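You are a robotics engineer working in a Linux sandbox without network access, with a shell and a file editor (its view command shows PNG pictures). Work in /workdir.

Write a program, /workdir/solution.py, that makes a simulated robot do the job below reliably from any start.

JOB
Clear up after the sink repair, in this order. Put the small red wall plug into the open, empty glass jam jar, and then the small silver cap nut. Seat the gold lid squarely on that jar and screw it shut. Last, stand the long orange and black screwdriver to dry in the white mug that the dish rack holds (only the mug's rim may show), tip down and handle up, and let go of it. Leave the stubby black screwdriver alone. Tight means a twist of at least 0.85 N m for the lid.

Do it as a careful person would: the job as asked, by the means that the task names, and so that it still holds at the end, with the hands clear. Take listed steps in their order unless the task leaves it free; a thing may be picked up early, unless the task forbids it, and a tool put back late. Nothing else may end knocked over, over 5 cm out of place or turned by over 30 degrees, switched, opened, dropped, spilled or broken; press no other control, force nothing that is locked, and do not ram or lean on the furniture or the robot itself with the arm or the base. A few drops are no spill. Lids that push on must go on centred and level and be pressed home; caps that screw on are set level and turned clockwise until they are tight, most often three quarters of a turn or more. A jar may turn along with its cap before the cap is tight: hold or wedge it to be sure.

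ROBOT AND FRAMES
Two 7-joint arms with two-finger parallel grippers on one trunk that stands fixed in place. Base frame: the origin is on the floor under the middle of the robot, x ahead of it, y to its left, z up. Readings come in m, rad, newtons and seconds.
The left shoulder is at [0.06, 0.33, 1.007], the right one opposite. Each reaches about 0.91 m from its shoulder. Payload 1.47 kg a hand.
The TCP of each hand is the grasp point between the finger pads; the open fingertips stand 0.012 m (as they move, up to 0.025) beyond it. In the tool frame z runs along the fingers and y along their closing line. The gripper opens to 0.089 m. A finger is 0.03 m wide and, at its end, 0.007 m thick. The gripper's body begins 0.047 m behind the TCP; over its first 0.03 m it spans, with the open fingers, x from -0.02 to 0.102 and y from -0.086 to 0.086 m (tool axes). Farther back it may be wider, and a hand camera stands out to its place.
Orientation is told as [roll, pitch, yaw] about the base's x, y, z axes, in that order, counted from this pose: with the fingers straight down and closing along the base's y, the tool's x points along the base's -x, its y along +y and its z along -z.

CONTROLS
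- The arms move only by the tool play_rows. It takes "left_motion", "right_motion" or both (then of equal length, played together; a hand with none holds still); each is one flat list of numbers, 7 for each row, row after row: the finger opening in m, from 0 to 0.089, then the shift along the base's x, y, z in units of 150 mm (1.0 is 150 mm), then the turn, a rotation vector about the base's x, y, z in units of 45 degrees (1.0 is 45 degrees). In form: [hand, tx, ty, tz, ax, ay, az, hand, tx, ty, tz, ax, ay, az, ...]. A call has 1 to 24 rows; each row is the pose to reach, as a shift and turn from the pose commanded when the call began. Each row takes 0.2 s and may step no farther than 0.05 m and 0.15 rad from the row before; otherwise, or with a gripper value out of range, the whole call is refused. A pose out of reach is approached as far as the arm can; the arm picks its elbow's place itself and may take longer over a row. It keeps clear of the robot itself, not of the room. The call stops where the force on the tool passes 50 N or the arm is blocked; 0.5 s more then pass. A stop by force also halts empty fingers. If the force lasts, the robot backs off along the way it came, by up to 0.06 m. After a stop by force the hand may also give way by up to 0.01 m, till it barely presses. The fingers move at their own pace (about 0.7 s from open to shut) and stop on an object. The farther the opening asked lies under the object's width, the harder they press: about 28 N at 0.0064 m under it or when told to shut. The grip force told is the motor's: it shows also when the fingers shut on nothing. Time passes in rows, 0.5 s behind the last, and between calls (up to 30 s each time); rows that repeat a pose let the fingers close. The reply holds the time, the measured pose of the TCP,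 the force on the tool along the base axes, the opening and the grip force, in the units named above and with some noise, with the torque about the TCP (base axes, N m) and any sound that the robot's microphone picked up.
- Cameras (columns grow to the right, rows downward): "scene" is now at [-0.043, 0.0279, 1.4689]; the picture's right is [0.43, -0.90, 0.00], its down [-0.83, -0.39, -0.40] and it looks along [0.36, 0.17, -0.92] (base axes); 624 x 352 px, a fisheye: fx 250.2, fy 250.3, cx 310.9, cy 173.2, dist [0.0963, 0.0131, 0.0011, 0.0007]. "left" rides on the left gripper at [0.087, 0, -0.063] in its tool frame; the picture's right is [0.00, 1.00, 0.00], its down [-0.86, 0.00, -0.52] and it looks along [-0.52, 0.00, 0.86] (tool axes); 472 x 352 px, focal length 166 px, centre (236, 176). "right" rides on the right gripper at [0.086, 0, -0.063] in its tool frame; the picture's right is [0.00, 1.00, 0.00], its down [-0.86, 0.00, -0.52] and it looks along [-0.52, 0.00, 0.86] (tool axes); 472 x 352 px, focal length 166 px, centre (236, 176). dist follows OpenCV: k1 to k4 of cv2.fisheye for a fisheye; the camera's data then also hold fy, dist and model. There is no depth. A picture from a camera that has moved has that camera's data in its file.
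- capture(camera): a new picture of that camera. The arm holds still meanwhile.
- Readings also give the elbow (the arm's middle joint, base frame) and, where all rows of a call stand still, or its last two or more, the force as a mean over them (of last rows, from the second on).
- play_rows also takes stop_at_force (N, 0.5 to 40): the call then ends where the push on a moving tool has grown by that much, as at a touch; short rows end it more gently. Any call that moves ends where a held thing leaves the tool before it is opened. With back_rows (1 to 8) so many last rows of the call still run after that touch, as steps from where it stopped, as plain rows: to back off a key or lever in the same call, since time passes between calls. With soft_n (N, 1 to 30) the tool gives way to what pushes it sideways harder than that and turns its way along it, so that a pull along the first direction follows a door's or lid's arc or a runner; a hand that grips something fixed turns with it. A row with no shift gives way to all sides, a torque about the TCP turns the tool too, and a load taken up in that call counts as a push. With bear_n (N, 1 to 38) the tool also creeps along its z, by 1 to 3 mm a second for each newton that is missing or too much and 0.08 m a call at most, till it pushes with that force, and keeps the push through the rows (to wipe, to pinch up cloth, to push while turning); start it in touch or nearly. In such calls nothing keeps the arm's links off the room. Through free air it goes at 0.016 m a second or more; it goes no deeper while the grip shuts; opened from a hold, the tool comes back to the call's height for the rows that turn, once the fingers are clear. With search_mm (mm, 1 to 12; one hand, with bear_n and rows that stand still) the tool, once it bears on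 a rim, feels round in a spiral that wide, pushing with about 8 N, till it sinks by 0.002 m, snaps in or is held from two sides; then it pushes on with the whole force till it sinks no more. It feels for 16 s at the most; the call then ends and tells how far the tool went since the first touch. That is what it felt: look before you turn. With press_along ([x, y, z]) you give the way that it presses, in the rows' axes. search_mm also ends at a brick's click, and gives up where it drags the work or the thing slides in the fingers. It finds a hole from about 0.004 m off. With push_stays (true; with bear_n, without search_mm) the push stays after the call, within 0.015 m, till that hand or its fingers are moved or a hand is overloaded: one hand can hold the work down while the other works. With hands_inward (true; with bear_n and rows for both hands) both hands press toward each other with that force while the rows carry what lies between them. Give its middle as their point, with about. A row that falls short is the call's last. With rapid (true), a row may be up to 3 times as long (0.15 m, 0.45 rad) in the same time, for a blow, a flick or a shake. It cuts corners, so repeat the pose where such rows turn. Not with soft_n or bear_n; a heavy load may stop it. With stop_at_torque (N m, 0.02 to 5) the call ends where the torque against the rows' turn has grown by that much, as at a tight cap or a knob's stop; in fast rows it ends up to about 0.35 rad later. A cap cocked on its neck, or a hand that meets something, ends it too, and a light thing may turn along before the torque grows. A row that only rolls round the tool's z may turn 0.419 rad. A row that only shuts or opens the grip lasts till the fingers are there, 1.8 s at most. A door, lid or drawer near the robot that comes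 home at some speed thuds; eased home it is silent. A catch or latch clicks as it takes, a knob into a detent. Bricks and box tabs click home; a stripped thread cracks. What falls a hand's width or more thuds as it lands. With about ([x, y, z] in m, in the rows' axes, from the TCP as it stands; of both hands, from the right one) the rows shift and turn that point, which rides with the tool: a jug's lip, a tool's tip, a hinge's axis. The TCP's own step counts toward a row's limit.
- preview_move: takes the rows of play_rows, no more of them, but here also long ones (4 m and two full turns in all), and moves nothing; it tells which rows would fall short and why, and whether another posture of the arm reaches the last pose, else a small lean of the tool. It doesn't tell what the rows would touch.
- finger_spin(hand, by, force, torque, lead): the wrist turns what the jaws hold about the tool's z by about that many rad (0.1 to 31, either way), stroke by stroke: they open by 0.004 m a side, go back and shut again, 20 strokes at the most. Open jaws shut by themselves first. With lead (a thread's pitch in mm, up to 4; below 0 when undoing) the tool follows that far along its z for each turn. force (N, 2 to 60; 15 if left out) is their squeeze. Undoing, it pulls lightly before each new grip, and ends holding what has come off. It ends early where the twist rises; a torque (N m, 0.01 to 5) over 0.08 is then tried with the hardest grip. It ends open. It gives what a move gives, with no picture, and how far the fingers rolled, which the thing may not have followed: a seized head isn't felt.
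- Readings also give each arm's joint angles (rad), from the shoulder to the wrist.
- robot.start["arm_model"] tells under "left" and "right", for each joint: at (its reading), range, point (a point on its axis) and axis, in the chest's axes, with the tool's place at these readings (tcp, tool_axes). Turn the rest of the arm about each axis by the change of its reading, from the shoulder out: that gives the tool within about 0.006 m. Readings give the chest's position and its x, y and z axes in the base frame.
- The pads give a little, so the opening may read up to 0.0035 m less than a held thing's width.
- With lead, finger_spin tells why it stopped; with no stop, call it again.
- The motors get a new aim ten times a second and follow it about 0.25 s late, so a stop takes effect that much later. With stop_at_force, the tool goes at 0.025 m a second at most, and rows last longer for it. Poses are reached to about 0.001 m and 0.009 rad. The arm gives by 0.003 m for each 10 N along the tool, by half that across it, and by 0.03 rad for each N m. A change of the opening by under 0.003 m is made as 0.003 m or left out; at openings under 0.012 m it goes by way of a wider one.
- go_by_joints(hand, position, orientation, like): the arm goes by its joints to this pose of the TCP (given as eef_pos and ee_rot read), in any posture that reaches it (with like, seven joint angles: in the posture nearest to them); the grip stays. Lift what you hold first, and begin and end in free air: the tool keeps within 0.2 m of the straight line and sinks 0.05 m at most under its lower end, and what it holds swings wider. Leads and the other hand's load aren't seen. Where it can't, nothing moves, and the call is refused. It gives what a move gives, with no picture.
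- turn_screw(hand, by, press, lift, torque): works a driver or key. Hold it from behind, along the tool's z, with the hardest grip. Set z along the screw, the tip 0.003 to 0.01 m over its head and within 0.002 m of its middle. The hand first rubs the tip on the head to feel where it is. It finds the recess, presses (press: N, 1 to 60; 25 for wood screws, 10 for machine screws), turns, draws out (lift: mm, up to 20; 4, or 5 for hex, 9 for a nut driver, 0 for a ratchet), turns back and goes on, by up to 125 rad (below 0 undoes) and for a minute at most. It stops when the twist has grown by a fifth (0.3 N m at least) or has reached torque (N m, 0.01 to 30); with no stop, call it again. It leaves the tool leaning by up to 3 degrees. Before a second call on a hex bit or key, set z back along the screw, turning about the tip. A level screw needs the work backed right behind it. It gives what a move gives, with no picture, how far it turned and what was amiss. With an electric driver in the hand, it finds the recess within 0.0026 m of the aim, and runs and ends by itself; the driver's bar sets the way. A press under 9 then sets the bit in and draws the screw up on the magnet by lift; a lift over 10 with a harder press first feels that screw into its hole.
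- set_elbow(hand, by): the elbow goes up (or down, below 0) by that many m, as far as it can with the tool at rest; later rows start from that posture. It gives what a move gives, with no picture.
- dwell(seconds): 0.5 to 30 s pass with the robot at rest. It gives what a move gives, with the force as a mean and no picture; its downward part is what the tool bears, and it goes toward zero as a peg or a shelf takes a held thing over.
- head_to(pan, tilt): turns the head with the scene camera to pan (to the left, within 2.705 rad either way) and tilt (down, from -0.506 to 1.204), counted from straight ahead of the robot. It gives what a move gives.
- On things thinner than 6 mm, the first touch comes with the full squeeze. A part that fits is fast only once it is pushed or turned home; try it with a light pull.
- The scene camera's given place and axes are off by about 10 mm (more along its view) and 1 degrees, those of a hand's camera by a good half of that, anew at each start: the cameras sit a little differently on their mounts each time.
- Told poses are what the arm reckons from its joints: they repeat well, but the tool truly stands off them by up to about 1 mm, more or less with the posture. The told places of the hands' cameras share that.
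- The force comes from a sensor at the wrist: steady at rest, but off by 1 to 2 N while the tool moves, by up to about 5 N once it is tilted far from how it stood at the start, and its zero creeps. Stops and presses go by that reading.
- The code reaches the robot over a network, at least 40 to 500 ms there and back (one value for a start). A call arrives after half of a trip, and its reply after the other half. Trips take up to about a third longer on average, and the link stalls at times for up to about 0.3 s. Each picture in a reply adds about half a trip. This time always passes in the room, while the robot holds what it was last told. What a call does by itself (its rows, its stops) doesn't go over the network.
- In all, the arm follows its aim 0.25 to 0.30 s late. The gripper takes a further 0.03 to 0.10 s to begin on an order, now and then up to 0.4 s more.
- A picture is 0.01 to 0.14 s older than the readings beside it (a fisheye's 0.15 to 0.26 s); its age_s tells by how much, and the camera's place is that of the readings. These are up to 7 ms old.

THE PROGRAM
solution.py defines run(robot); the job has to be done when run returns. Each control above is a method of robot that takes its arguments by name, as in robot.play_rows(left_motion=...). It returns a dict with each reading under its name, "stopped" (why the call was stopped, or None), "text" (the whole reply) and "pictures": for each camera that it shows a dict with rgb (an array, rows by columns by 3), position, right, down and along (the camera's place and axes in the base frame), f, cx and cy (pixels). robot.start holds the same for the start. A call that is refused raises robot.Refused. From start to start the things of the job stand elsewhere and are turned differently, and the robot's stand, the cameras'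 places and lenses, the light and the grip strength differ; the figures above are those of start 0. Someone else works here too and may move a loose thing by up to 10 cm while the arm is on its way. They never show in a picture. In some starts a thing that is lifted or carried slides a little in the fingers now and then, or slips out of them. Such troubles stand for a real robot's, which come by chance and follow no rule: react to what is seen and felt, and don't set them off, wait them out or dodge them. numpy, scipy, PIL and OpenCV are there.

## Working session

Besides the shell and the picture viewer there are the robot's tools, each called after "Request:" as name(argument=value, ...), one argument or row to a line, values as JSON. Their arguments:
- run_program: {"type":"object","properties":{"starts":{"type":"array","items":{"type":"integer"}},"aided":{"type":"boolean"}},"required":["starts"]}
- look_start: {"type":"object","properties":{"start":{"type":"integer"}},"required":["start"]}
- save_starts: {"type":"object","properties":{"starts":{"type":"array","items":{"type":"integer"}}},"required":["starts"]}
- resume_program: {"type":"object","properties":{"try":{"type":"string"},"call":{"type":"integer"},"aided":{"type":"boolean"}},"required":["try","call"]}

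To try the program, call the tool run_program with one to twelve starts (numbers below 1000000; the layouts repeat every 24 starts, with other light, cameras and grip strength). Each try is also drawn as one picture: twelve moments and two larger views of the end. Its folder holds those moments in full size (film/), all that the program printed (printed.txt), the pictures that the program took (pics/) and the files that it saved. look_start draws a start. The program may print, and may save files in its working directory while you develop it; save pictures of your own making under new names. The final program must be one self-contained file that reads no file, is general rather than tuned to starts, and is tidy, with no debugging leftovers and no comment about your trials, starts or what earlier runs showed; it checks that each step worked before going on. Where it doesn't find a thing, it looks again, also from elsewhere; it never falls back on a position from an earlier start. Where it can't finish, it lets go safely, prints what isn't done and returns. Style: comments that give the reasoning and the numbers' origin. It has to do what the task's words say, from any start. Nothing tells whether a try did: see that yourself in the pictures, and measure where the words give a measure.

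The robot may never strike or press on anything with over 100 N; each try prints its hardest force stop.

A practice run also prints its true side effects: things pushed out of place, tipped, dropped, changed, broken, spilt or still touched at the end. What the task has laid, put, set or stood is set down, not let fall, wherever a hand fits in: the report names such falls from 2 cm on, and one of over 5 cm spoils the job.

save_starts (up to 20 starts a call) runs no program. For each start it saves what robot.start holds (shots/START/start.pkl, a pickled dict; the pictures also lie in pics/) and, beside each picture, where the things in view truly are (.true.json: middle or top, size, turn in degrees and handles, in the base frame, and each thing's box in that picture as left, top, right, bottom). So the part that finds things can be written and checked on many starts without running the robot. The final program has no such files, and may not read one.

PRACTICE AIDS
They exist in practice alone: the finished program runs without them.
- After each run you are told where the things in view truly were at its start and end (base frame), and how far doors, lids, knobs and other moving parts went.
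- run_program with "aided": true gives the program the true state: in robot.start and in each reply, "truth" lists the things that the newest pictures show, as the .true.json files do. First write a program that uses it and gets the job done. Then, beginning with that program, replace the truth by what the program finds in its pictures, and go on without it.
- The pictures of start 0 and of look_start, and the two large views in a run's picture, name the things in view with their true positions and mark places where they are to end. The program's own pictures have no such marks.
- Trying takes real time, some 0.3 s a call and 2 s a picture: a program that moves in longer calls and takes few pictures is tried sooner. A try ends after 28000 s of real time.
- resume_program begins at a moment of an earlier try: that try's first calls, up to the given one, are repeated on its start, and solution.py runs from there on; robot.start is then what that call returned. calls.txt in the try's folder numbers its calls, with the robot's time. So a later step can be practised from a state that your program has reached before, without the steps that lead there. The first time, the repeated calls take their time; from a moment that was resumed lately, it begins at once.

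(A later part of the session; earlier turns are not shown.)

```bash
cd /workdir; sed -n 1,330p dev/src/p5_*.py
```

```text
# ---------------------------------------------------------------- taking and laying

def ways(yaws, pitches, rolls=(0,), asides=(0,), best_pitch=0.0):
    """All mixes as (cost, yaw, pitch, roll, aside), with the yaw counted from the thing's.

    Leaning, and gripping `aside` from the middle along the fingers' width, keep the hand clear
    of what stands close by. A roll lifts one finger, so it costs more than a pitch.
    """
    return [(2 * abs(pitch - best_pitch) + 3 * abs(roll) + 60 * (abs(aside) - abs(asides[0])),
             yaw, pitch, roll, aside)
            for yaw, pitch, roll, aside in itertools.product(yaws, pitches, rolls, asides)]


# The opening to come with, the usual width, the widths that show a sound grip (the pads
# give up to 3.5 mm), how far over the counter the fingertips close, and the ways.
Grasp = namedtuple("Grasp", "opening closed narrowest widest gap ways")
ALONG, ACROSS = (0, np.pi), (np.pi / 2, -np.pi / 2)
GRASPS = {
    "plug": Grasp(0.020, 0.009, 0.005, 0.012, 0.0012,
                  ways(ALONG, either_way(0.15, 3), either_way(0.1, 2))),
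    "nut": Grasp(0.036, 0.018, 0.012, 0.022, 0.0012, ways(ALL_ROUND[::3], either_way(0.15, 2))),
    "lid": Grasp(0.086, 0.065, 0.061, 0.068, 0.0015, ways(ALL_ROUND[::3], either_way(0.2, 2))),
    # The camera is at the handle's end, which puts it on top once the driver is upright.
    "driver": Grasp(0.058, 0.034, 0.026, 0.038, 0.002,
                    ways([0], (0.17, 0.05, 0.3), either_way(0.2, 2), best_pitch=0.17)),
}

# Grasps that are only good for moving a thing out of a tight place.
MAKESHIFTS = {
    "plug": [GRASPS["plug"]._replace(opening=0.016, ways=ways(
                 ALONG, either_way(0.1, 7), either_way(0.1, 3), either_way(0.012, 2))),
             Grasp(0.050, 0.040, 0.034, 0.043, 0.0012,      # end to end
                   ways(ACROSS, either_way(0.1, 7), [0], either_way(0.005, 2)))],
    "nut": [GRASPS["nut"]._replace(opening=0.028, ways=ways(
        ALL_ROUND[::2], either_way(0.12, 6), either_way(0.1, 1), either_way(0.009, 1)))],
    "lid": [],
    "driver": [GRASPS["driver"]._replace(ways=ways(ALONG, either_way(0.2, 3), either_way(0.2, 2))),
               Grasp(0.018, 0.006, 0.002, 0.009, 0.002,     # by the shaft
                     ways([0], either_way(0.2, 3), either_way(0.2, 3), (0.08, 0.105, 0.13)))],
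}
STANDOFF = 0.085        # from here the camera shows the thing large and clear of the fingers


def lowest(axes, opening):
    """How far under the TCP the lowest corner of the fingertips (30 by 7 mm) is."""
    half = opening / 2 + 0.007
    return abs(axes[2, 0]) * 0.015 + abs(axes[2, 1]) * half - axes[2, 2] * finger_reach(opening)


def approach(room, hand, name, options, opening=None, least=0.005):
    """Go to where a move toward a thing begins; `options` makes the moves from its sight.

    The thing may have been moved, so a plan is only returned once a new picture from its
    first pose bears it out. None if this hand has no room or reach.
    """
    how = dict(opening=opening, least=least, ignore=[name], touching=True)
    blind = []      # poses from which it did not show; a glare hides it only from one side
    for _ in range(6):
        sight = room.where(name)
        room.park(hand.other)
        plan = hand.plan([(cost + 2 * any(poses[0].is_near(old, 0.1, 0.9) for old in blind), poses)
                          for cost, poses in options(sight)], **how)
        if plan is None:
            return None
        hand.follow(plan)
        if opening:
            hand.grip(opening)
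        if not room.notice(hand.look(), name):
            room.doubt(name)
            blind.append(hand.pose)
            continue
        plan = hand.plan([option for option in options(room.things[name])
                          if hand.pose.is_near(option[1][0], 0.02, 0.14)], stay=True, **how)
        if plan:
            return plan
    raise Trouble(f"the {name} was never where it had been seen")


def take(room, hand, name, grasp):
    """Pick a thing off the counter. False if no way of the grasp suits this hand."""
    def options(sight):
        for cost, yaw, pitch, roll, aside in grasp.ways:
            axes = downward(sight.yaw + yaw, pitch, roll)
            z = room.top + max(grasp.gap + lowest(axes, grasp.closed),
                               0.0003 + lowest(axes, grasp.opening))
            # The line of the fingers runs through the thing's middle.
            pose = Pose(sight.p + axes[:, 2] * (z - sight.p[2]) / axes[2, 2], axes)
            pose = pose.moved(aside * heading(sight.yaw + yaw))
            # A lean lifts the pads' edge, which must still come down to the thing's middle.
            bite = finger_reach(grasp.closed) - pose.to_local(sight.p)[2]
            # What has just failed is not tried again; the ways lie at least 0.1 rad apart.
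            if bite > -0.001 and not any(pose.is_near(old, 0.01, 0.09) for old in room.tried):
                yield cost + 300 * max(0.002 - bite, 0), [pose.backed(STANDOFF), pose]

    # The close look is good to 3 mm. A makeshift is allowed to brush what stands beside it.
    plan = approach(room, hand, name, options, grasp.opening,
                    0.003 if grasp is GRASPS[name] else 0.001)
    if plan is None:
        return False
    above, goal = plan.poses
    room.tried.append(goal)
    hand.move(above)
    hand.way_out = [above]
    # The counter's touch gives the height more finely than the pictures do. A finger that
    # lands on a thing instead touches at least 8 mm early, less the give before the stop.
    slack = goal.p[2] - room.top - lowest(goal.R, grasp.opening)
    touch = goal.moved(-slack * UP)
    late = hand.feel(touch)
    if late is None:    # the lower finger is past the counter's edge, so the known height must do
        hand.move(touch)
    elif late < -0.0055:
        raise Trouble(f"the fingers did not come down to the counter round the {name}")
    top = hand.pose.p[2] - lowest(goal.R, grasp.opening)
    if goal.R[2, 2] < -0.98:    # the fingertips' model is exact only for an upright hand
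        room.top = top
    hand.move(Pose([*goal.p[:2], hand.pose.p[2] + slack], goal.R))
    width = hand.grip(0)
    if not grasp.narrowest < width < grasp.widest:
        hand.grip(grasp.opening)
        room.doubt(name)
        raise Trouble(f"the fingers closed to {width * 1000:.0f} mm, which is not the {name}")
    sight = room.things[name]
    # The fingers centre it along their closing line.
    middle = hand.pose.to_local([*sight.p[:2], top + STENCILS[name].height]) * [1, 0, 1]
    hand.load = Load(name, Pose(middle, hand.pose.R.T @ turn(UP, sight.yaw)), width, grasp)
    room.account_for(name)
    room.tried.clear()
    hand.withdraw()
    return True


def let_go(hand, by):
    """Open a little first, so that the thing settles between the fingers."""
    width, hand.load = hand.load.width, None
    hand.grip(width + 0.005)
    if by > 0.005:
        hand.grip(width + by)


def lay_down(room, hand):
    """Lay the held thing on a free part of the counter that both hands reach well."""
    name, (x, y, _) = hand.load.name, room.mug
    grasp, options = hand.load.grasp, []
    for dx, dy, yaw in itertools.product((-0.32, -0.27, -0.22), np.arange(-0.4, 0.07, 0.04),
                                         ALL_ROUND[::3]):
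        thing = Pose([x + dx, y + dy, room.top + STENCILS[name].height], turn(UP, yaw))
        outline = np.concatenate([thing.to_base(strip(a, b, 0)) for a, b, _, _ in SHAPES[name]])
        free = min(room.gaps(outline).min(), outline[:, 0].min() - x - FRONT_EDGE,
                   y + SINK_EDGE - outline[:, 1].max()) - SHAPES[name][0][2]
        # The driver is for the left hand, which takes it best with the tip away.
        cost = (3 * abs(thing.p[1] - 0.1) + 0.5 * (1 - np.cos(yaw)) if name == "driver"
                else 3 * abs(thing.p[1]))
        if free > 0.015:
            pose = hand.carrying(thing)
            options.append((cost + 20 * max(0.06 - free, 0), [pose.moved(0.06 * UP), pose], thing))
    room.park(hand.other)
    plan = hand.plan(options, grasp.opening, 0.005, touching=True)
    hand.follow(plan)
    hand.way_out = [plan.poses[0]]
    # A thing that has slid in the fingers touches down early, by less than a pad's length.
    if hand.feel(plan.poses[1], before=0.02, beyond=0.012) is None:
        raise Trouble(f"the {name} did not touch down on the counter")
    let_go(hand, grasp.opening - grasp.closed)
    thing = plan.option[2]
    room.things[name] = Sight(thing.p, bearing(thing.R[:, 0]), 1.0)
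    room.loose.add(name)
    room.doubted[name] = []
    hand.way_out = [hand.pose.backed(STANDOFF)]
    hand.withdraw()


def get(room, name, hands):
    """Get a thing into its proper grasp, in the first of these hands that can; returns the hand.

    A thing that lies too tightly, too far off or the wrong way round is first laid down afresh.
    """
    for _ in range(2):
        for hand in room.hands:
            if hand.load and hand in hands and hand.load.grasp is GRASPS[name]:
                return hand
            if hand.load:
                lay_down(room, hand)
        for hand in hands:
            if take(room, hand, name, GRASPS[name]):
                return hand
        if not any(take(room, hand, name, grasp)
                   for grasp in MAKESHIFTS[name] for hand in room.hands):
            room.doubt(name)    # what no hand can get at may only look like the thing
            room.tried.clear()
            break
    raise Trouble(f"there is no room to take the {name}")


def fetch(room, name, options):
    """Bring a thing over the jar. Returns the hand, and its plan from among the options.

    If no one hand reaches both places, the thing is handed on by way of the counter.
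    """
    for _ in range(3):
        places = [room.where(each).p for each in ("jar", name) if each in room.loose]
        hand = get(room, name, sorted(
            room.hands, key=lambda hand: max(apart(hand.shoulder, place) for place in places)))
        plan = approach(room, hand, "jar", partial(options, hand))
        if plan:
            return hand, plan
        lay_down(room, hand)
    raise Trouble(f"neither hand can bring the {name} to the jar")


# ---------------------------------------------------------------- into the jar

def in_jar(room, name):
    """Whether the thing shows on the jar's floor, all of which is seen through the mouth."""
    for height in (0.24, 0.21, 0.27):
        looked = room.look_down(room.where("jar").p, height)
        if looked and not room.notice(looked[1], "jar"):
            room.doubt("jar")
        elif looked and IN_JAR[name].near(looked[1], room.top, room.things["jar"].p, 0.028):
            room.account_for(name)
            return True
    return False


def jar_round_fingers(room, hand):
    """Whether the near third of the jar's collar shows in front of the fingers."""
    view, jar = hand.look(np.inf), STENCILS["jar"]
    facing = bearing(view.pose.p - room.things["jar"].p) - np.pi / 3
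    arc = Stencil(jar.height, [facing], jar.least, jar.cues[0])
    return arc.near(view, room.top, room.things["jar"].p, 0.008) is not None


def put_in_jar(room, name):
    def options(hand, jar):
        # The fingers thicken toward the hand. They touch the 54 mm mouth with the TCP 80 mm
        # over the counter at an opening of 12 mm, and 86 mm over it at 20 mm. This leaves
        # room to open by 5 mm, and 4 mm of height for being off centre.
        height = 0.071 + 0.78 * (hand.width + 0.005) + 0.004
        for cost, yaw, pitch, *_ in ways(ALL_ROUND[::3], either_way(0.1, 2)):
            mouth = Pose([*jar.p[:2], room.top + JAR_HEIGHT], downward(yaw, pitch))
            low = mouth.backed(height - JAR_HEIGHT + 0.02 * abs(pitch))
            yield cost, [low.backed(0.1), low.backed(0.06), low]

    if room.fell_near(name, room.where("jar").p) and in_jar(room, name):
        return
    hand, plan = fetch(room, name, options)
    look, above, low = plan.poses
    hand.move(above)
    hand.way_out = [look]
    if hand.line(low, 0.004, stop_at_force=2.5):
        # Within 15 mm of the end the thing is well inside, and only the fingers rub.
        if np.linalg.norm(hand.pose.p - low.p) > 0.015:
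            raise Trouble(f"the {name} or the fingers met the jar's rim")
        hand.move(hand.pose.backed(0.004))
    if not jar_round_fingers(room, hand):
        raise Trouble("the jar is not round the fingers")
    load = hand.load
    let_go(hand, 0.005)
    if hand.grip(0) > 0.6 * load.width:
        hand.load = load
        raise Trouble(f"the {name} did not leave the fingers")
    room.lose(name, low.p)
    hand.withdraw()
    if not in_jar(room, name):
        raise Trouble(f"the {name} does not show in the jar")


# ---------------------------------------------------------------- the lid

LID_TOP = LID_SEAT + LID_HEIGHT
LID_HOVER = 0.028       # over its seat; that clears the rim even if the lid has slid in the pads


def jar_hangs_on(hand, lid_only):
    """Lift the lid and weigh it. On its seat it catches and, after 6 mm, takes up the 2 N jar."""
    hand.move(hand.pose.moved(0.012 * UP), step=0.004, hold=3)
    return hand.reading("force")[2] < lid_only - 1.0


def lower_lid(hand, seated):
    """Bring the held lid down on its seat, by light touches: a push would tilt it in the pads."""
    hand.move(seated.moved(LID_HOVER * UP))
    hand.move(seated.moved(LID_HOVER * UP), hold=3)
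    hand.way_out = [seated.moved(0.06 * UP)]
    lid_only, ahead = hand.reading("force")[2], bearing(seated.R[:, 0])
    # The lid has about 1 mm of play round the neck, and the aim may be off by twice that.
    rings = [radius * heading(ahead + (k + shift) * np.pi / 3)
             for radius, shift in ((0.0011, 0), (0.002, 0.5)) for k in (0, 3, 1, 4, 2, 5)]
    for off in [0 * X] + rings:
        aim = seated.moved(off)
        hand.move(Pose([*aim.p[:2], hand.pose.p[2]], aim.R))
        late = hand.feel(aim, before=0.04, beyond=0.005)
        if late is None:
            raise Trouble("the lid came down on nothing")
        # On the rim it touches 10 mm early, but so does a seated lid that slid in the fingers.
        if late > -0.003:
            return
        touch = hand.pose
        if jar_hangs_on(hand, lid_only):
            hand.feel(touch, before=0.02)
            return
    raise Trouble("the lid did not go down over the jar's neck")


def lid_is_seated(room):
    """Look for the lid on the jar and feel its height. One that sits high is taken off again."""
    looked = room.look_down(room.things["jar"].p, 0.24)
    sight = looked and LID_ON_JAR.near(looked[1], room.top, room.things["jar"].p, 0.03)
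    if not sight:
        return False
    # Fingertips 40 mm apart touch near the lid's edge, so they find a high side too.
    hand, feeler = looked[0], 0.04
    tops = [Pose([*sight.p[:2], room.top + LID_TOP + finger_reach(feeler)], downward(yaw))
            for yaw in ALL_ROUND[::3]]
    hand.grip(feeler)
    plan = hand.plan([(0, [top.moved(0.04 * UP), top]) for top in tops], WIDE_OPEN, 0.005, ["jar"])
    hand.follow(plan)
    above, top = plan.poses
    hand.way_out = [above]
    late = hand.feel(top, before=0.02)
    hand.withdraw()
    if late is None:
        return False
    if late > -0.002:       # twice what the robot's poses may be off by
        room.account_for("lid")
        room.stencils["jar"] = LID_ON_JAR
        room.things["jar"] = sight
        return True
    grasp, depth = GRASPS["lid"], 0.012     # the pads take most of the lid's 15 mm
    hand.grip(grasp.opening)
```

```bash
cd /workdir; sed -n 331,620p dev/src/p5_*.py
```

```text
    hand.way_out = [above]
    hand.move(top.moved((-late - depth) * UP), step=0.01, stop_at_force=3)
    width = hand.grip(0)
    if not grasp.narrowest < width < grasp.widest:
        hand.grip(grasp.opening)
        raise Trouble("the lid sits askew on the jar and could not be taken")
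    middle = (finger_reach(width) + LID_HEIGHT - STENCILS["lid"].height - depth) * UP
    hand.load = Load("lid", Pose(middle, hand.pose.R.T), width, grasp)
    room.account_for("lid")
    hand.withdraw()
    lay_down(room, hand)
    raise Trouble("the lid sat high on the jar")


def seat_lid(room):
    def options(hand, jar):
        for yaw in ALL_ROUND[::3]:
            seated = hand.carrying(Pose([*jar.p[:2], room.top + LID_ON_JAR.height], turn(UP, yaw)))
            # Standing back from the jar, the camera sees its collar past the lid.
            look = seated.moved(0.06 * UP - 0.06 * heading(bearing(seated.R[:, 0])))
            yield 0, [look, seated.moved(LID_HOVER * UP), seated]

    if "jar" in room.things and room.fell_near("lid", room.things["jar"].p) and lid_is_seated(room):
        return
    hand, plan = fetch(room, "lid", options)
    lower_lid(hand, plan.poses[-1])
    let_go(hand, 0.02)
    room.lose("lid", hand.pose.p)
    hand.withdraw()
    if not lid_is_seated(room):
        raise Trouble("the lid does not show on the jar")


TIGHT = 0.85    # N m, as the job says
TWIST_ERROR = 0.04      # of the wrist's reading
TWIST_ENOUGH = TIGHT + 0.1      # allows for the thread's own drag (0.05) as well
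TWIST_AIM = TIGHT + 0.15        # about the most that the pads hold without slipping


def hold_jar(room):
    """Grip the jar's body from the side, under the lid; returns the hand."""
    jar = room.things["jar"].p
    for hand in room.hands:
        room.park(hand.other)
        options = []
        for yaw, dip in itertools.product(np.arange(-1.7, 0.4, 0.15), (0.07, 0.12)):
            # At 58 mm the level hand clears the counter and stays under the jar's shoulder.
            hold = Pose([*jar[:2], room.top + 0.058], level(hand.side * yaw, dip)).backed(0.005)
            options.append((2 * dip, [hold.backed(0.07).moved(0.06 * UP), hold.backed(0.07), hold]))
        hand.grip(WIDE_OPEN)
        plan = hand.plan(options, WIDE_OPEN, 0.005, ["jar"])
        if plan:
            high, beside, hold = plan.poses
            hand.follow(plan)
            hand.way_out = [high]
            hand.move(beside, stop_at_force=5)
            hand.way_out = [beside, high]
            hand.move(hold, step=0.01, stop_at_force=3)
            if not 0.07 < hand.grip(0) < 0.079:     # it is 76 mm wide
                raise Trouble("the fingers did not close on the jar")
            return hand
    raise Trouble("neither hand has room to hold the jar")


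def twist_lid(hand, first, last):
    """Turn the lid clockwise in strokes between two poses; returns the greatest twist."""
    sweep, best, stalled = np.linalg.norm(first.step_to(last)[1]), 0.0, 0
    tight = False
    # Three full turns are more than any jam jar's thread has.
    for _ in range(int(6 * np.pi / sweep)):
        hand.move(first, step=0.01, swing=0.3)
        hand.move(first)
        zero, turned, before = hand.reading("moment")[2], 0.0, best
        if not GRASPS["lid"].narrowest < hand.grip(0) < GRASPS["lid"].widest:
            raise Trouble("the fingers did not close on the lid")
        while turned < sweep - 0.01 and not tight:
            # Once the lid bites, the twist grows by up to 0.2 N m in 0.06 rad. The push keeps
            # the lid on its thread; where the grips slip, more of it makes the counter help.
            turned = min(sweep, turned + (0.3 if best < 0.15 else 0.06))
            hand.line(Pose(hand.pose.p, turn(UP, -turned) @ first.R), swing=0.08, hold=2,
                      bear_n=4 + 4 * min(stalled, 2))
            twist = hand.reading("moment")[2] - zero
            # A twist that falls means that a grip slips: no use going on with enough in hand.
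            tight = twist >= TWIST_AIM or best > max(twist, TWIST_ENOUGH)
            best = max(best, twist)
        hand.grip(GRASPS["lid"].opening - 0.004)
        stalled += best > 0.5 and best < before + 0.15
        if tight or stalled > 4:
            break
    return best


def screw_lid(room):
    looked = room.look_down(room.where("jar").p, 0.24)
    if looked and not room.notice(looked[1], "jar"):
        room.doubt("jar")
        room.where("jar")
    try:
        holder = hold_jar(room)
        hand, jar, grasp = holder.other, room.things["jar"].p, GRASPS["lid"]
        # The pads cover the lid down to 1.5 mm over its foot. The camera is best kept on the
        # side away from the holding hand.
        z = room.top + LID_SEAT + 0.0015 + finger_reach(grasp.closed)
        away = bearing(-holder.pose.R[:, 2])
        hand.grip(grasp.opening - 0.004)
        plan = hand.plan([
            (1 - half, [Pose([*jar[:2], z + 0.08], downward(yaw + half))]
             + [Pose([*jar[:2], z], downward(yaw + part * half)) for part in (1, 0.5, 0, -0.5, -1)])
            for yaw in away + np.array([0, 0.3, -0.3, 0.6, -0.6])
            for half in (0.75, 0.6, 0.45, 0.3)], grasp.closed, 0.004, ["jar"])
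        hand.follow(plan)
        # The holding fingers have centred the jar between them.
        sight = LID_ON_JAR.near(hand.look(room.top + LID_TOP), room.top, jar, 0.02)
        if not sight:
            raise Trouble("the lid does not show on the held jar")
        room.things["jar"] = sight
        first, last = (plan.poses[k].moved((sight.p - jar) * [1, 1, 0]) for k in (1, -1))
        hand.move(first.moved(0.03 * UP))
        hand.way_out = [Pose(first.p + 0.08 * UP, plan.poses[3].R)]
        twist = twist_lid(hand, first, last)
    finally:
        # The upper hand leaves first, and the jar is let go before its holder backs away.
        for hand in sorted(room.hands, key=lambda hand: hand.pose.R[2, 2]):
            if hand.way_out:
                hand.grip(WIDE_OPEN)
                hand.withdraw()
                room.park(hand)
    if twist < TIGHT + TWIST_ERROR:
        raise Trouble(f"the lid's twist only came to {twist:.2f} N m")
    print(f"The lid was tightened with {twist:.2f} N m.")


# ---------------------------------------------------------------- the screwdriver

# The handle is the heavy end, so the driver has to lean on something. It is set down
# leaning 13 degrees toward the rack's front rail, which runs 53 mm before the mug's middle,
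# and a little along it, so that it settles between the rail and the mug's rim.
DRIVER_DOWN = unit(np.array([0.21, 0.10, -1.0]))
DRIVER_FOOT = np.array([-0.009, -0.010, MUG_FLOOR - MUG_HEIGHT])    # from the rim's middle
DRIVER_SLIDE = 0.042    # half of the black grip and half of a pad; beyond it is the thinner cap


def look_at_mug(room, back):
    """A picture from over the rack's rail, about `back` before the mug."""
    x, y, _ = room.mug
    view = room.left.look_from([
        (5 * (far - back) + abs(yaw + 0.4),
         [camera_at([x - far, y + 0.03, room.top + 0.33 + 0.3 * far], level(yaw, dip))])
        for far in back + np.array([0, 0.04, 0.08])
        for yaw in (-0.7, -0.4, -0.1) for dip in (0.4, 0.6)])
    if view is None:
        raise Trouble("the left hand has no room to look at the mug")
    return view


def driver_stands(room, view):
    """Whether the handle's end shows on some line that runs in by the mug's mouth to its floor."""
    def disc(z, radius, cell):
        points = grid(-radius, radius + 1e-6, -radius, radius + 1e-6, z, cell).reshape(-1, 3)
        return room.mug + points[np.hypot(*points.T[:2]) <= radius]

    mouth, floor = disc(0, 0.034, 0.002), disc(MUG_FLOOR - MUG_HEIGHT, 0.028, 0.014)
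    down = unit(floor[:, None] - mouth).reshape(-1, 3)
    grips = np.repeat(floor, len(mouth), 0) - DRIVER_TIP * down
    return HANDLE_END.scores(view, grips, down[..., None]).max() > HANDLE_END.least


def upright(hand, tip, down, yaw):
    """The pose that has the held driver's tip there and pointing `down`, fingers toward yaw."""
    def frame(along, ahead):
        side = unit(np.cross(along, ahead))
        return np.c_[along, side, np.cross(along, side)]

    R = frame(down, heading(yaw)) @ frame(hand.load.pose.R[:, 0], UP).T
    return Pose(tip - R @ hand.load.pose.to_base(DRIVER_TIP * X), R)


def driver_options(room, hand):
    """Ways to turn the driver upright low over the open counter and carry it into the mug."""
    # The tip clears the rail and the caddy even if the driver has slid to its grip's end.
    over = np.array([*room.mug[:2], room.top + RAIL_HEIGHT + DRIVER_SLIDE])
    for dx, dy in itertools.product((-0.17, -0.21, -0.25), (-0.13, -0.05, -0.21, 0.02)):
        high = over + [dx, dy, 0]
        if room.gaps(high - np.outer([0.17, 0.11, 0], UP)).min() < 0.05:
            continue
        for yaw in np.arange(-1.1, 0.3, 0.15):
            final = upright(hand, room.mug + DRIVER_FOOT + [0.005, 0, 0.008], DRIVER_DOWN, yaw)
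            yield 3 * apart((dx, dy), (-0.21, -0.13)), [
                upright(hand, high - 0.16 * UP, -UP, yaw), upright(hand, high, -UP, yaw),
                upright(hand, over, -UP, yaw),
                upright(hand, over - 0.11 * UP, unit(DRIVER_DOWN - UP), yaw),
                final, final.backed(0.08).moved(0.01 * UP)]


def stand_driver(room):
    if (room.fell_near("driver", room.mug)
            and any(driver_stands(room, look_at_mug(room, back)) for back in (0.14, 0.2))):
        return
    if "driver" in room.loose:
        # Seen from close by, the mug's place is surer than from the survey's far look.
        sight = STENCILS["mug"].near(look_at_mug(room, 0.04), room.top, room.mug, 0.03)
        room.mug = sight.p if sight else room.mug
    hand = get(room, "driver", [room.left])
    plan = hand.plan(driver_options(room, hand), 0.055, 0.005, touching=True)
    hand.follow(plan)
    _, high, over, inside, final, _ = plan.poses
    hand.move(high, step=0.04)
    # The grip's flutes change the opening by up to 2 mm, the cap at its end by 8.
    if hand.width < hand.load.width - 0.003:
        slid = hand.load.pose.moved(DRIVER_SLIDE * hand.load.pose.R[:, 0])
        hand.load = hand.load._replace(pose=slid, width=hand.width)
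        lay_down(room, hand)
        raise Trouble("the driver slid down in the fingers")
    hand.way_out = [high]
    hand.move(over, step=0.04)
    hand.way_out = [over, high]
    hand.move(inside, step=0.01, stop_at_force=3)
    hand.way_out = [inside, over, high]
    if hand.line(final, 0.005, stop_at_force=3):
        # The tip is under the rim by now; one that has slid down meets the floor early.
        hand.move(Pose([*final.p[:2], hand.pose.p[2] + 0.008], final.R), step=0.005)
    # Lean it on the rail and stand it on the floor by touch, so that nothing falls on release.
    if hand.feel(hand.pose.moved(-0.005 * X), beyond=0.02, force=2) is None:
        raise Trouble("the driver's handle did not come to the rail")
    hand.move(hand.pose.moved(0.001 * X))
    if hand.feel(Pose([*hand.pose.p[:2], final.p[2] - 0.008], final.R), before=0.07) is None:
        raise Trouble("the driver's tip did not reach the mug's floor")
    let_go(hand, 0.02)
    room.lose("driver", room.mug)
    hand.way_out = [hand.pose.backed(0.08).moved(0.01 * UP)]
    hand.withdraw()
    room.call("dwell", seconds=2)   # it may still be settling
    if not driver_stands(room, hand.look()):
        raise Trouble("the driver does not show upright in the mug")


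# ---------------------------------------------------------------- the whole job

STEPS = [("find the things", Room.survey),
         ("put the wall plug into the jar", partial(put_in_jar, name="plug")),
         ("put the cap nut into the jar", partial(put_in_jar, name="nut")),
         ("seat the lid", seat_lid),
         ("screw the lid tight", screw_lid),
         ("stand the screwdriver in the mug", stand_driver)]


def clear_hands(room, empty):
    """Bring both hands into free air and, with `empty`, lay down what they hold."""
    for hand, _ in itertools.product(room.hands, range(3)):
        try:
            hand.withdraw()
            if empty and hand.load:
                lay_down(room, hand)
        except Trouble as trouble:
            print(f"While clearing the {hand.name} hand: {trouble}.")


def persevere(room, what, step):
    """Try a step until it has worked, starting each time from what is then seen."""
    for failures in range(20):      # enough for several slips, each with its search
        room.shake = 0.2 * np.clip(failures - 1, 0, 5)      # at most one clear drawback's worth
        try:
            step(room)
            return True
        except Trouble as trouble:
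            print(f"Trying to {what}: {trouble}.")
            # The first new try keeps the grip; the one after it takes the thing afresh.
            clear_hands(room, empty=failures % 2 == 1)
    return False


def run(robot):
    room = Room(robot)
    left_to_do = list(STEPS)
    # The steps have an order, so none is begun while the one before it is undone.
    while left_to_do and persevere(room, *left_to_do[0]):
        left_to_do.pop(0)
    clear_hands(room, empty=True)
    persevere(room, "take the hands away", lambda room: [room.park(hand) for hand in room.hands])
    print("Not done: " + "; ".join(what for what, _ in left_to_do) + "." if left_to_do
          else "All steps are done.")
```

```bash
cd /workdir; cat dev/tp.py; cat dev/build.sh; cat dev/t_cover.py; cat dev/stubs.py; ls runs/035_start114 | head; cat runs/035_start114/printed.txt | head -80
```

```text
import sys,json,glob; sys.path.insert(0,'/workdir/dev')
from final_v2 import *
np.set_printoptions(precision=3,suppress=True)
C=np.array([[0,1,0],[-0.857,0,-0.515],[-0.515,0,0.857]]).T
def tool(f):
    c=json.load(open(f)); A=np.array([c['right'],c['down'],c['along']]).T; R=A@C.T
    return Pose(np.array(c['position'])-R@CAMERA,R)
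def sheet(run,nums,out='/tmp/p.png'):
    ims=[]
    for n in nums:
        f=glob.glob(f'/workdir/runs/{run}/pics/{n:03d}_*.png')[0]; P=tool(f[:-4]+'.json'); print(f.split('/')[-1],P.p,'z',P.R[:,2],'x',P.R[:,0])
        im=cv2.imread(f); cv2.putText(im,run[-3:]+' '+f.split('/')[-1][:-4],(4,14),0,0.5,(0,255,255),1); ims.append(im)
    while len(ims)%3: ims.append(ims[0]*0)
    cv2.imwrite(out,np.vstack([np.hstack(ims[i:i+3]) for i in range(0,len(ims),3)]))
if __name__=='__main__': sheet(sys.argv[1],[int(a) for a in sys.argv[2].split(',')],*sys.argv[3:])
#!/bin/bash
cd /workdir; cat dev/src/p[0-9]_*.py > solution.py; [ "$1" = clean ] || cat dev/${1:-tail}.py >> solution.py; python3 -m py_compile solution.py && wc -l solution.py
"""where can a thing not be taken?  t_cover.py name count seed [rack]"""
import sys; sys.path.insert(0,'/workdir/dev')
from t_plan import *
import collections
name,count,seed=sys.argv[1],int(sys.argv[2]),int(sys.argv[3]); rng=np.random.default_rng(seed); res=[]; used=collections.Counter(); cpu=[]
class Found(Exception): pass
while len(res)<count:
    n=int(rng.integers(24)); S,R,room=setup(n)
    for k in {'plug':[],'nut':['plug'],'lid':['plug','nut'],'driver':['plug','nut','lid']}[name]: room.things.pop(k)
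    for h in room.hands: room.park(h)
    old=room.things.pop(name); x,y,_=room.mug
    for _ in range(10):
        while True:
            a=rng.uniform(0,2*np.pi); p=old.p+np.sqrt(rng.random())*0.14*S.heading(a); yaw=rng.uniform(0,2*np.pi)
            if 'rack' in sys.argv: p=np.r_[x+rng.uniform(-0.2,-0.07),y+rng.uniform(-0.3,0.13),old.p[2]]
            th=S.Pose(p,S.turn(S.UP,yaw)); ok=True
            for a0,a1,r,_h in S.SHAPES[name]:
                o=th.to_base(S.strip(a0,a1,0)); ok&=room.gaps(o).min()>r-0.001
            if ok and p[0]>x+S.FRONT_EDGE+0.02 and p[1]<y+S.SINK_EDGE: break
        room.things[name]=S.Sight(p,yaw,0.9)
        def follow(h,plan):
            if plan: raise Found(plan.cost)
        f0=S.Hand.follow; S.Hand.follow=follow; cost=None; t=time.process_time()
        try:
            for i,g in enumerate([S.GRASPS[name]]+S.MAKESHIFTS[name]):
                for h in ([room.left] if i==0 and name=='driver' else room.hands): S.take(room,h,name,g)
        except Found as f: cost=f.args[0]; used[i]+=1
        except S.Trouble as t: pass
        cpu.append(time.process_time()-t)
        S.Hand.follow=f0; room.things.pop(name,None)
        res.append((n,p[0]-x,p[1]-y,yaw,cost))
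        if cost is None:
            d={k:min(s.distance(p) for s in room.solids_of(k)) for k in room.things}; near=sorted(d,key=d.get)[:2]
            print(n,'rel mug %.3f %.3f'%(p[0]-x,p[1]-y),'abs %.2f %.2f'%tuple(p[:2]),'yaw %d'%np.degrees(yaw),'furn %.3f'%min(s.distance(p) for s in room.furniture()),[(k,round(d[k],3),round(np.degrees(S.bearing(room.things[k].p-p)))) for k in near],flush=True)
print(name,'fails',sum(r[4] is None for r in res),'of',len(res),dict(used),'cpu max %.0f'%max(cpu))
S.Hand.look=lambda s,*a:True
S.Room.notice=lambda s,v,w=None:True
S.Stencil.near=lambda s,v,top,place,within:S.Sight(np.r_[place[:2],top+s.height],0,1)
S.jar_round_fingers=lambda *a:True
S.driver_stands=lambda *a:True
def feel(s,goal,*a,**k): s.line(goal); return 0.0
S.Hand.feel=feel
pr=R.play_rows
def play(**kw):
    r=pr(**kw)
    for h in(room.left,room.right):
        if h.name+'_motion' in kw:
            p=np.array(r[h.name+'_eef_pos']); w=r[h.name+'_grip_width']
            if h.load: w=max(w,h.load.width)
            for k,t in room.things.items():
                if S.apart(p,t.p)<0.02 and p[2]<(0.975 if k!='jar' else 1.0): w=max(w,S.GRASPS[k].closed if k in S.GRASPS else 0.074)
            if h.load is None and h.asked==0 and abs(p[2]-1.04)<0.004 and S.apart(p,room.things['jar'].p)<0.01:
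                w=0.064; r[h.name+'_moment']=[0,0,r[h.name+'_moment'][2]+0.15]
            elif h.asked>0: r[h.name+'_moment']=[0,0,0]
            r[h.name+'_grip_width']=w
    return r
R.play_rows=play; R.dwell=lambda **k:R.cur
calls.txt
film
film.png
pics
printed.txt
solution.py
Trying to put the cap nut into the jar: the fingers closed to 0 mm, which is not the nut.
Trying to put the cap nut into the jar: there is no room to take the nut.
Trying to put the cap nut into the jar: there is no room to take the nut.
Trying to put the cap nut into the jar: the nut was not found.
Trying to put the cap nut into the jar: there is no room to take the nut.
Trying to put the cap nut into the jar: there is no room to take the nut.
Trying to put the cap nut into the jar: the nut was not found.
Trying to put the cap nut into the jar: there is no room to take the nut.
Trying to put the cap nut into the jar: there is no room to take the nut.
Trying to put the cap nut into the jar: the nut was not found.
Trying to put the cap nut into the jar: there is no room to take the nut.
Trying to put the cap nut into the jar: there is no room to take the nut.
Trying to put the cap nut into the jar: there is no room to take the nut.
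Trying to put the cap nut into the jar: the nut was not found.
Trying to put the cap nut into the jar: there is no room to take the nut.
Trying to put the cap nut into the jar: the left arm was stopped: stopped (left hand): the force on the tool passed its limit at 50 N (the readings are from after the stop); the commanded pose is now the measured one.
Trying to put the cap nut into the jar: there is no room to take the nut.
Trying to put the cap nut into the jar: the nut was not found.
Trying to put the cap nut into the jar: there is no room to take the nut.
Trying to put the cap nut into the jar: there is no room to take the nut.
Not done: put the cap nut into the jar; seat the lid; screw the lid tight; stand the screwdriver in the mug.
```

```bash
cd /workdir; cat runs/035_start107/printed.txt | head -60; ls runs/035_start114/pics | wc -l; sed -n 280,345p runs/035_start114/calls.txt | cut -c1-220
```

```text
Trying to put the wall plug into the jar: the fingers did not come down to the counter round the plug.
Trying to seat the lid: the lid came down on nothing.
Trying to seat the lid: the jar was not found.
While clearing the right hand: the right hand has no room or reach for its next pose.
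While clearing the right hand: the right hand has no room or reach for its next pose.
While clearing the right hand: the right hand has no room or reach for its next pose.
Trying to seat the lid: the jar was not found.
Trying to seat the lid: the jar was not found.
While clearing the right hand: the right hand has no room or reach for its next pose.
While clearing the right hand: the right hand has no room or reach for its next pose.
While clearing the right hand: the right hand has no room or reach for its next pose.
Trying to seat the lid: the jar was not found.
Trying to seat the lid: the jar was not found.
While clearing the right hand: the right hand has no room or reach for its next pose.
While clearing the right hand: the right hand has no room or reach for its next pose.
While clearing the right hand: the right hand has no room or reach for its next pose.
Trying to seat the lid: the jar was not found.
Trying to seat the lid: the jar was not found.
While clearing the right hand: the right hand has no room or reach for its next pose.
While clearing the right hand: the right hand has no room or reach for its next pose.
While clearing the right hand: the right hand has no room or reach for its next pose.
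Trying to seat the lid: the jar was not found.
Trying to seat the lid: the jar was not found.
While clearing the right hand: the right hand has no room or reach for its next pose.
While clearing the right hand: the right hand has no room or reach for its next pose.
While clearing the right hand: the right hand has no room or reach for its next pose.
Trying to seat the lid: the jar was not found.
Trying to seat the lid: the jar was not found.
While clearing the right hand: the right hand has no room or reach for its next pose.
While clearing the right hand: the right hand has no room or reach for its next pose.
While clearing the right hand: the right hand has no room or reach for its next pose.
Trying to seat the lid: the jar was not found.
Trying to seat the lid: the jar was not found.
While clearing the right hand: the right hand has no room or reach for its next pose.
While clearing the right hand: the right hand has no room or reach for its next pose.
While clearing the right hand: the right hand has no room or reach for its next pose.
Trying to seat the lid: the jar was not found.
Trying to seat the lid: the jar was not found.
While clearing the right hand: the right hand has no room or reach for its next pose.
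While clearing the right hand: the right hand has no room or reach for its next pose.
While clearing the right hand: the right hand has no room or reach for its next pose.
Trying to seat the lid: the jar was not found.
Trying to seat the lid: the jar was not found.
While clearing the right hand: the right hand has no room or reach for its next pose.
While clearing the right hand: the right hand has no room or reach for its next pose.
While clearing the right hand: the right hand has no room or reach for its next pose.
Trying to seat the lid: the jar was not found.
Trying to seat the lid: the jar was not found.
While clearing the right hand: the right hand has no room or reach for its next pose.
While clearing the right hand: the right hand has no room or reach for its next pose.
While clearing the right hand: the right hand has no room or reach for its next pose.
While clearing the right hand: the right hand has no room or reach for its next pose.
While clearing the right hand: the right hand has no room or reach for its next pose.
While clearing the right hand: the right hand has no room or reach for its next pose.
Not done: seat the lid; screw the lid tight; stand the screwdriver in the mug.
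234
280 736.0 s capture
281 742.9 s go_by_joints
282 743.3 s capture
283 749.0 s go_by_joints
284 753.4 s go_by_joints
285 755.0 s play_rows
286 755.4 s capture
287 758.6 s go_by_joints
288 759.1 s capture
289 763.1 s go_by_joints
290 763.5 s capture
291 768.6 s go_by_joints
292 770.2 s go_by_joints
293 776.1 s go_by_joints
294 776.6 s capture
295 784.0 s go_by_joints
296 789.5 s go_by_joints
297 791.1 s go_by_joints
298 793.8 s go_by_joints
299 798.0 s go_by_joints
300 800.4 s play_rows
301 800.7 s capture
302 804.9 s go_by_joints
303 807.7 s go_by_joints
304 809.4 s go_by_joints
305 814.0 s go_by_joints
306 814.4 s capture
307 819.9 s go_by_joints
308 820.3 s capture
309 824.0 s go_by_joints
310 824.4 s capture
311 829.4 s go_by_joints
312 829.8 s capture
313 835.1 s go_by_joints
314 835.6 s capture
315 839.9 s go_by_joints
316 840.4 s capture
317 844.9 s go_by_joints
318 845.3 s capture
319 848.8 s go_by_joints
320 853.7 s go_by_joints
321 855.3 s play_rows
322 855.7 s capture
323 860.9 s go_by_joints
324 863.5 s go_by_joints
325 864.0 s capture
326 867.4 s go_by_joints
327 867.8 s capture
328 870.9 s go_by_joints
329 871.3 s capture
330 875.8 s go_by_joints
331 876.2 s capture
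332 882.1 s go_by_joints
333 886.4 s go_by_joints
334 888.0 s go_by_joints
335 889.7 s play_rows
336 890.1 s capture
337 894.8 s go_by_joints
338 896.9 s go_by_joints
339 899.9 s go_by_joints
340 904.2 s go_by_joints
341 904.6 s capture
342 911.1 s go_by_joints
343 915.6 s go_by_joints
344 918.2 s go_by_joints
345 920.2 s go_by_joints
```

```bash
cd /workdir; cat > dev/ovl.py <<'EOF'
"""overlay boxes on run pictures: ovl.py run mugx mugy n1,n2"""
import sys,json,glob; sys.path.insert(0,'/workdir/dev')
import numpy as np, cv2, itertools
def cam(run,n):
    f=glob.glob(f'/workdir/runs/{run}/pics/{n:03d}_*.png')[0]; c=json.load(open(f[:-4]+'.json'))
    return cv2.imread(f),np.array(c['position']),np.array([c['right'],c['down'],c['along']]).T,c['f'],np.array([c['cx'],c['cy']])-0.5
def proj(C,p):
    l=(np.asarray(p)-C[1])@C[2]; return C[4]+C[3]*l[...,:2]/np.maximum(l[...,2:],1e-3)
def draw(C,boxes,z=3,pts=()):
    im=cv2.resize(C[0],None,fx=z,fy=z,interpolation=cv2.INTER_CUBIC)
    for b,col in boxes:
        cs=np.array(list(itertools.product(b[0:2],b[2:4],b[4:6])))
        for i,j in itertools.combinations(range(8),2):
            if bin(i^j).count('1')==1:
                line=np.linspace(cs[i],cs[j],40); ok=((line-C[1])@C[2])[:,2]>0.01
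                if ok.sum()>1: cv2.polylines(im,[np.int32((proj(C,line[ok])+0.5)*z)],False,col,1,cv2.LINE_AA)
    for p in pts: cv2.circle(im,tuple(np.int32((proj(C,p)+0.5)*z)),6,(0,0,255),1)
    return im
if __name__=='__main__':
    run=sys.argv[1]; x,y=map(float,sys.argv[2:4]); 
    box=eval(sys.argv[5]) if len(sys.argv)>5 else [(-0.107,-0.05,-0.215,0.02,0,0.156)]
    ims=[draw(cam(run,int(n)),[(np.add(b,(x,x,y,y,.93,.93)),c) for b,c in zip(box,[(0,255,255),(255,255,0),(0,255,0),(255,0,255)])],2) for n in sys.argv[4].split(',')]
    while len(ims)%2: ims.append(ims[0]*0)
    cv2.imwrite('/tmp/o.png',np.vstack([np.hstack(ims[i:i+2]) for i in range(0,len(ims),2)]))
EOF
python3 dev/ovl.py 035_start114 0.735 0.10 332,91,325,334 "[(-0.107,-0.05,-0.215,0.02,0,0.156),(-0.072,0.3,-0.285,0.14,0,0.025)]"; ls runs/035_start114/pics | tail -40 | tr '\n' ' '
```

```text
332_left.json 332_left.png 334_left.json 334_left.png 336_left.json 336_left.png 340_right.json 340_right.png 348_left.json 348_left.png 353_right.json 353_right.png 355_right.json 355_right.png 357_right.json 357_right.png 359_right.json 359_right.png 361_right.json 361_right.png 364_right.json 364_right.png 366_right.json 366_right.png 370_left.json 370_left.png 373_right.json 373_right.png 375_right.json 375_right.png 377_right.json 377_right.png 379_right.json 379_right.png 385_left.json 385_left.png 390_right.json 390_right.png 396_left.json 396_left.png 
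```

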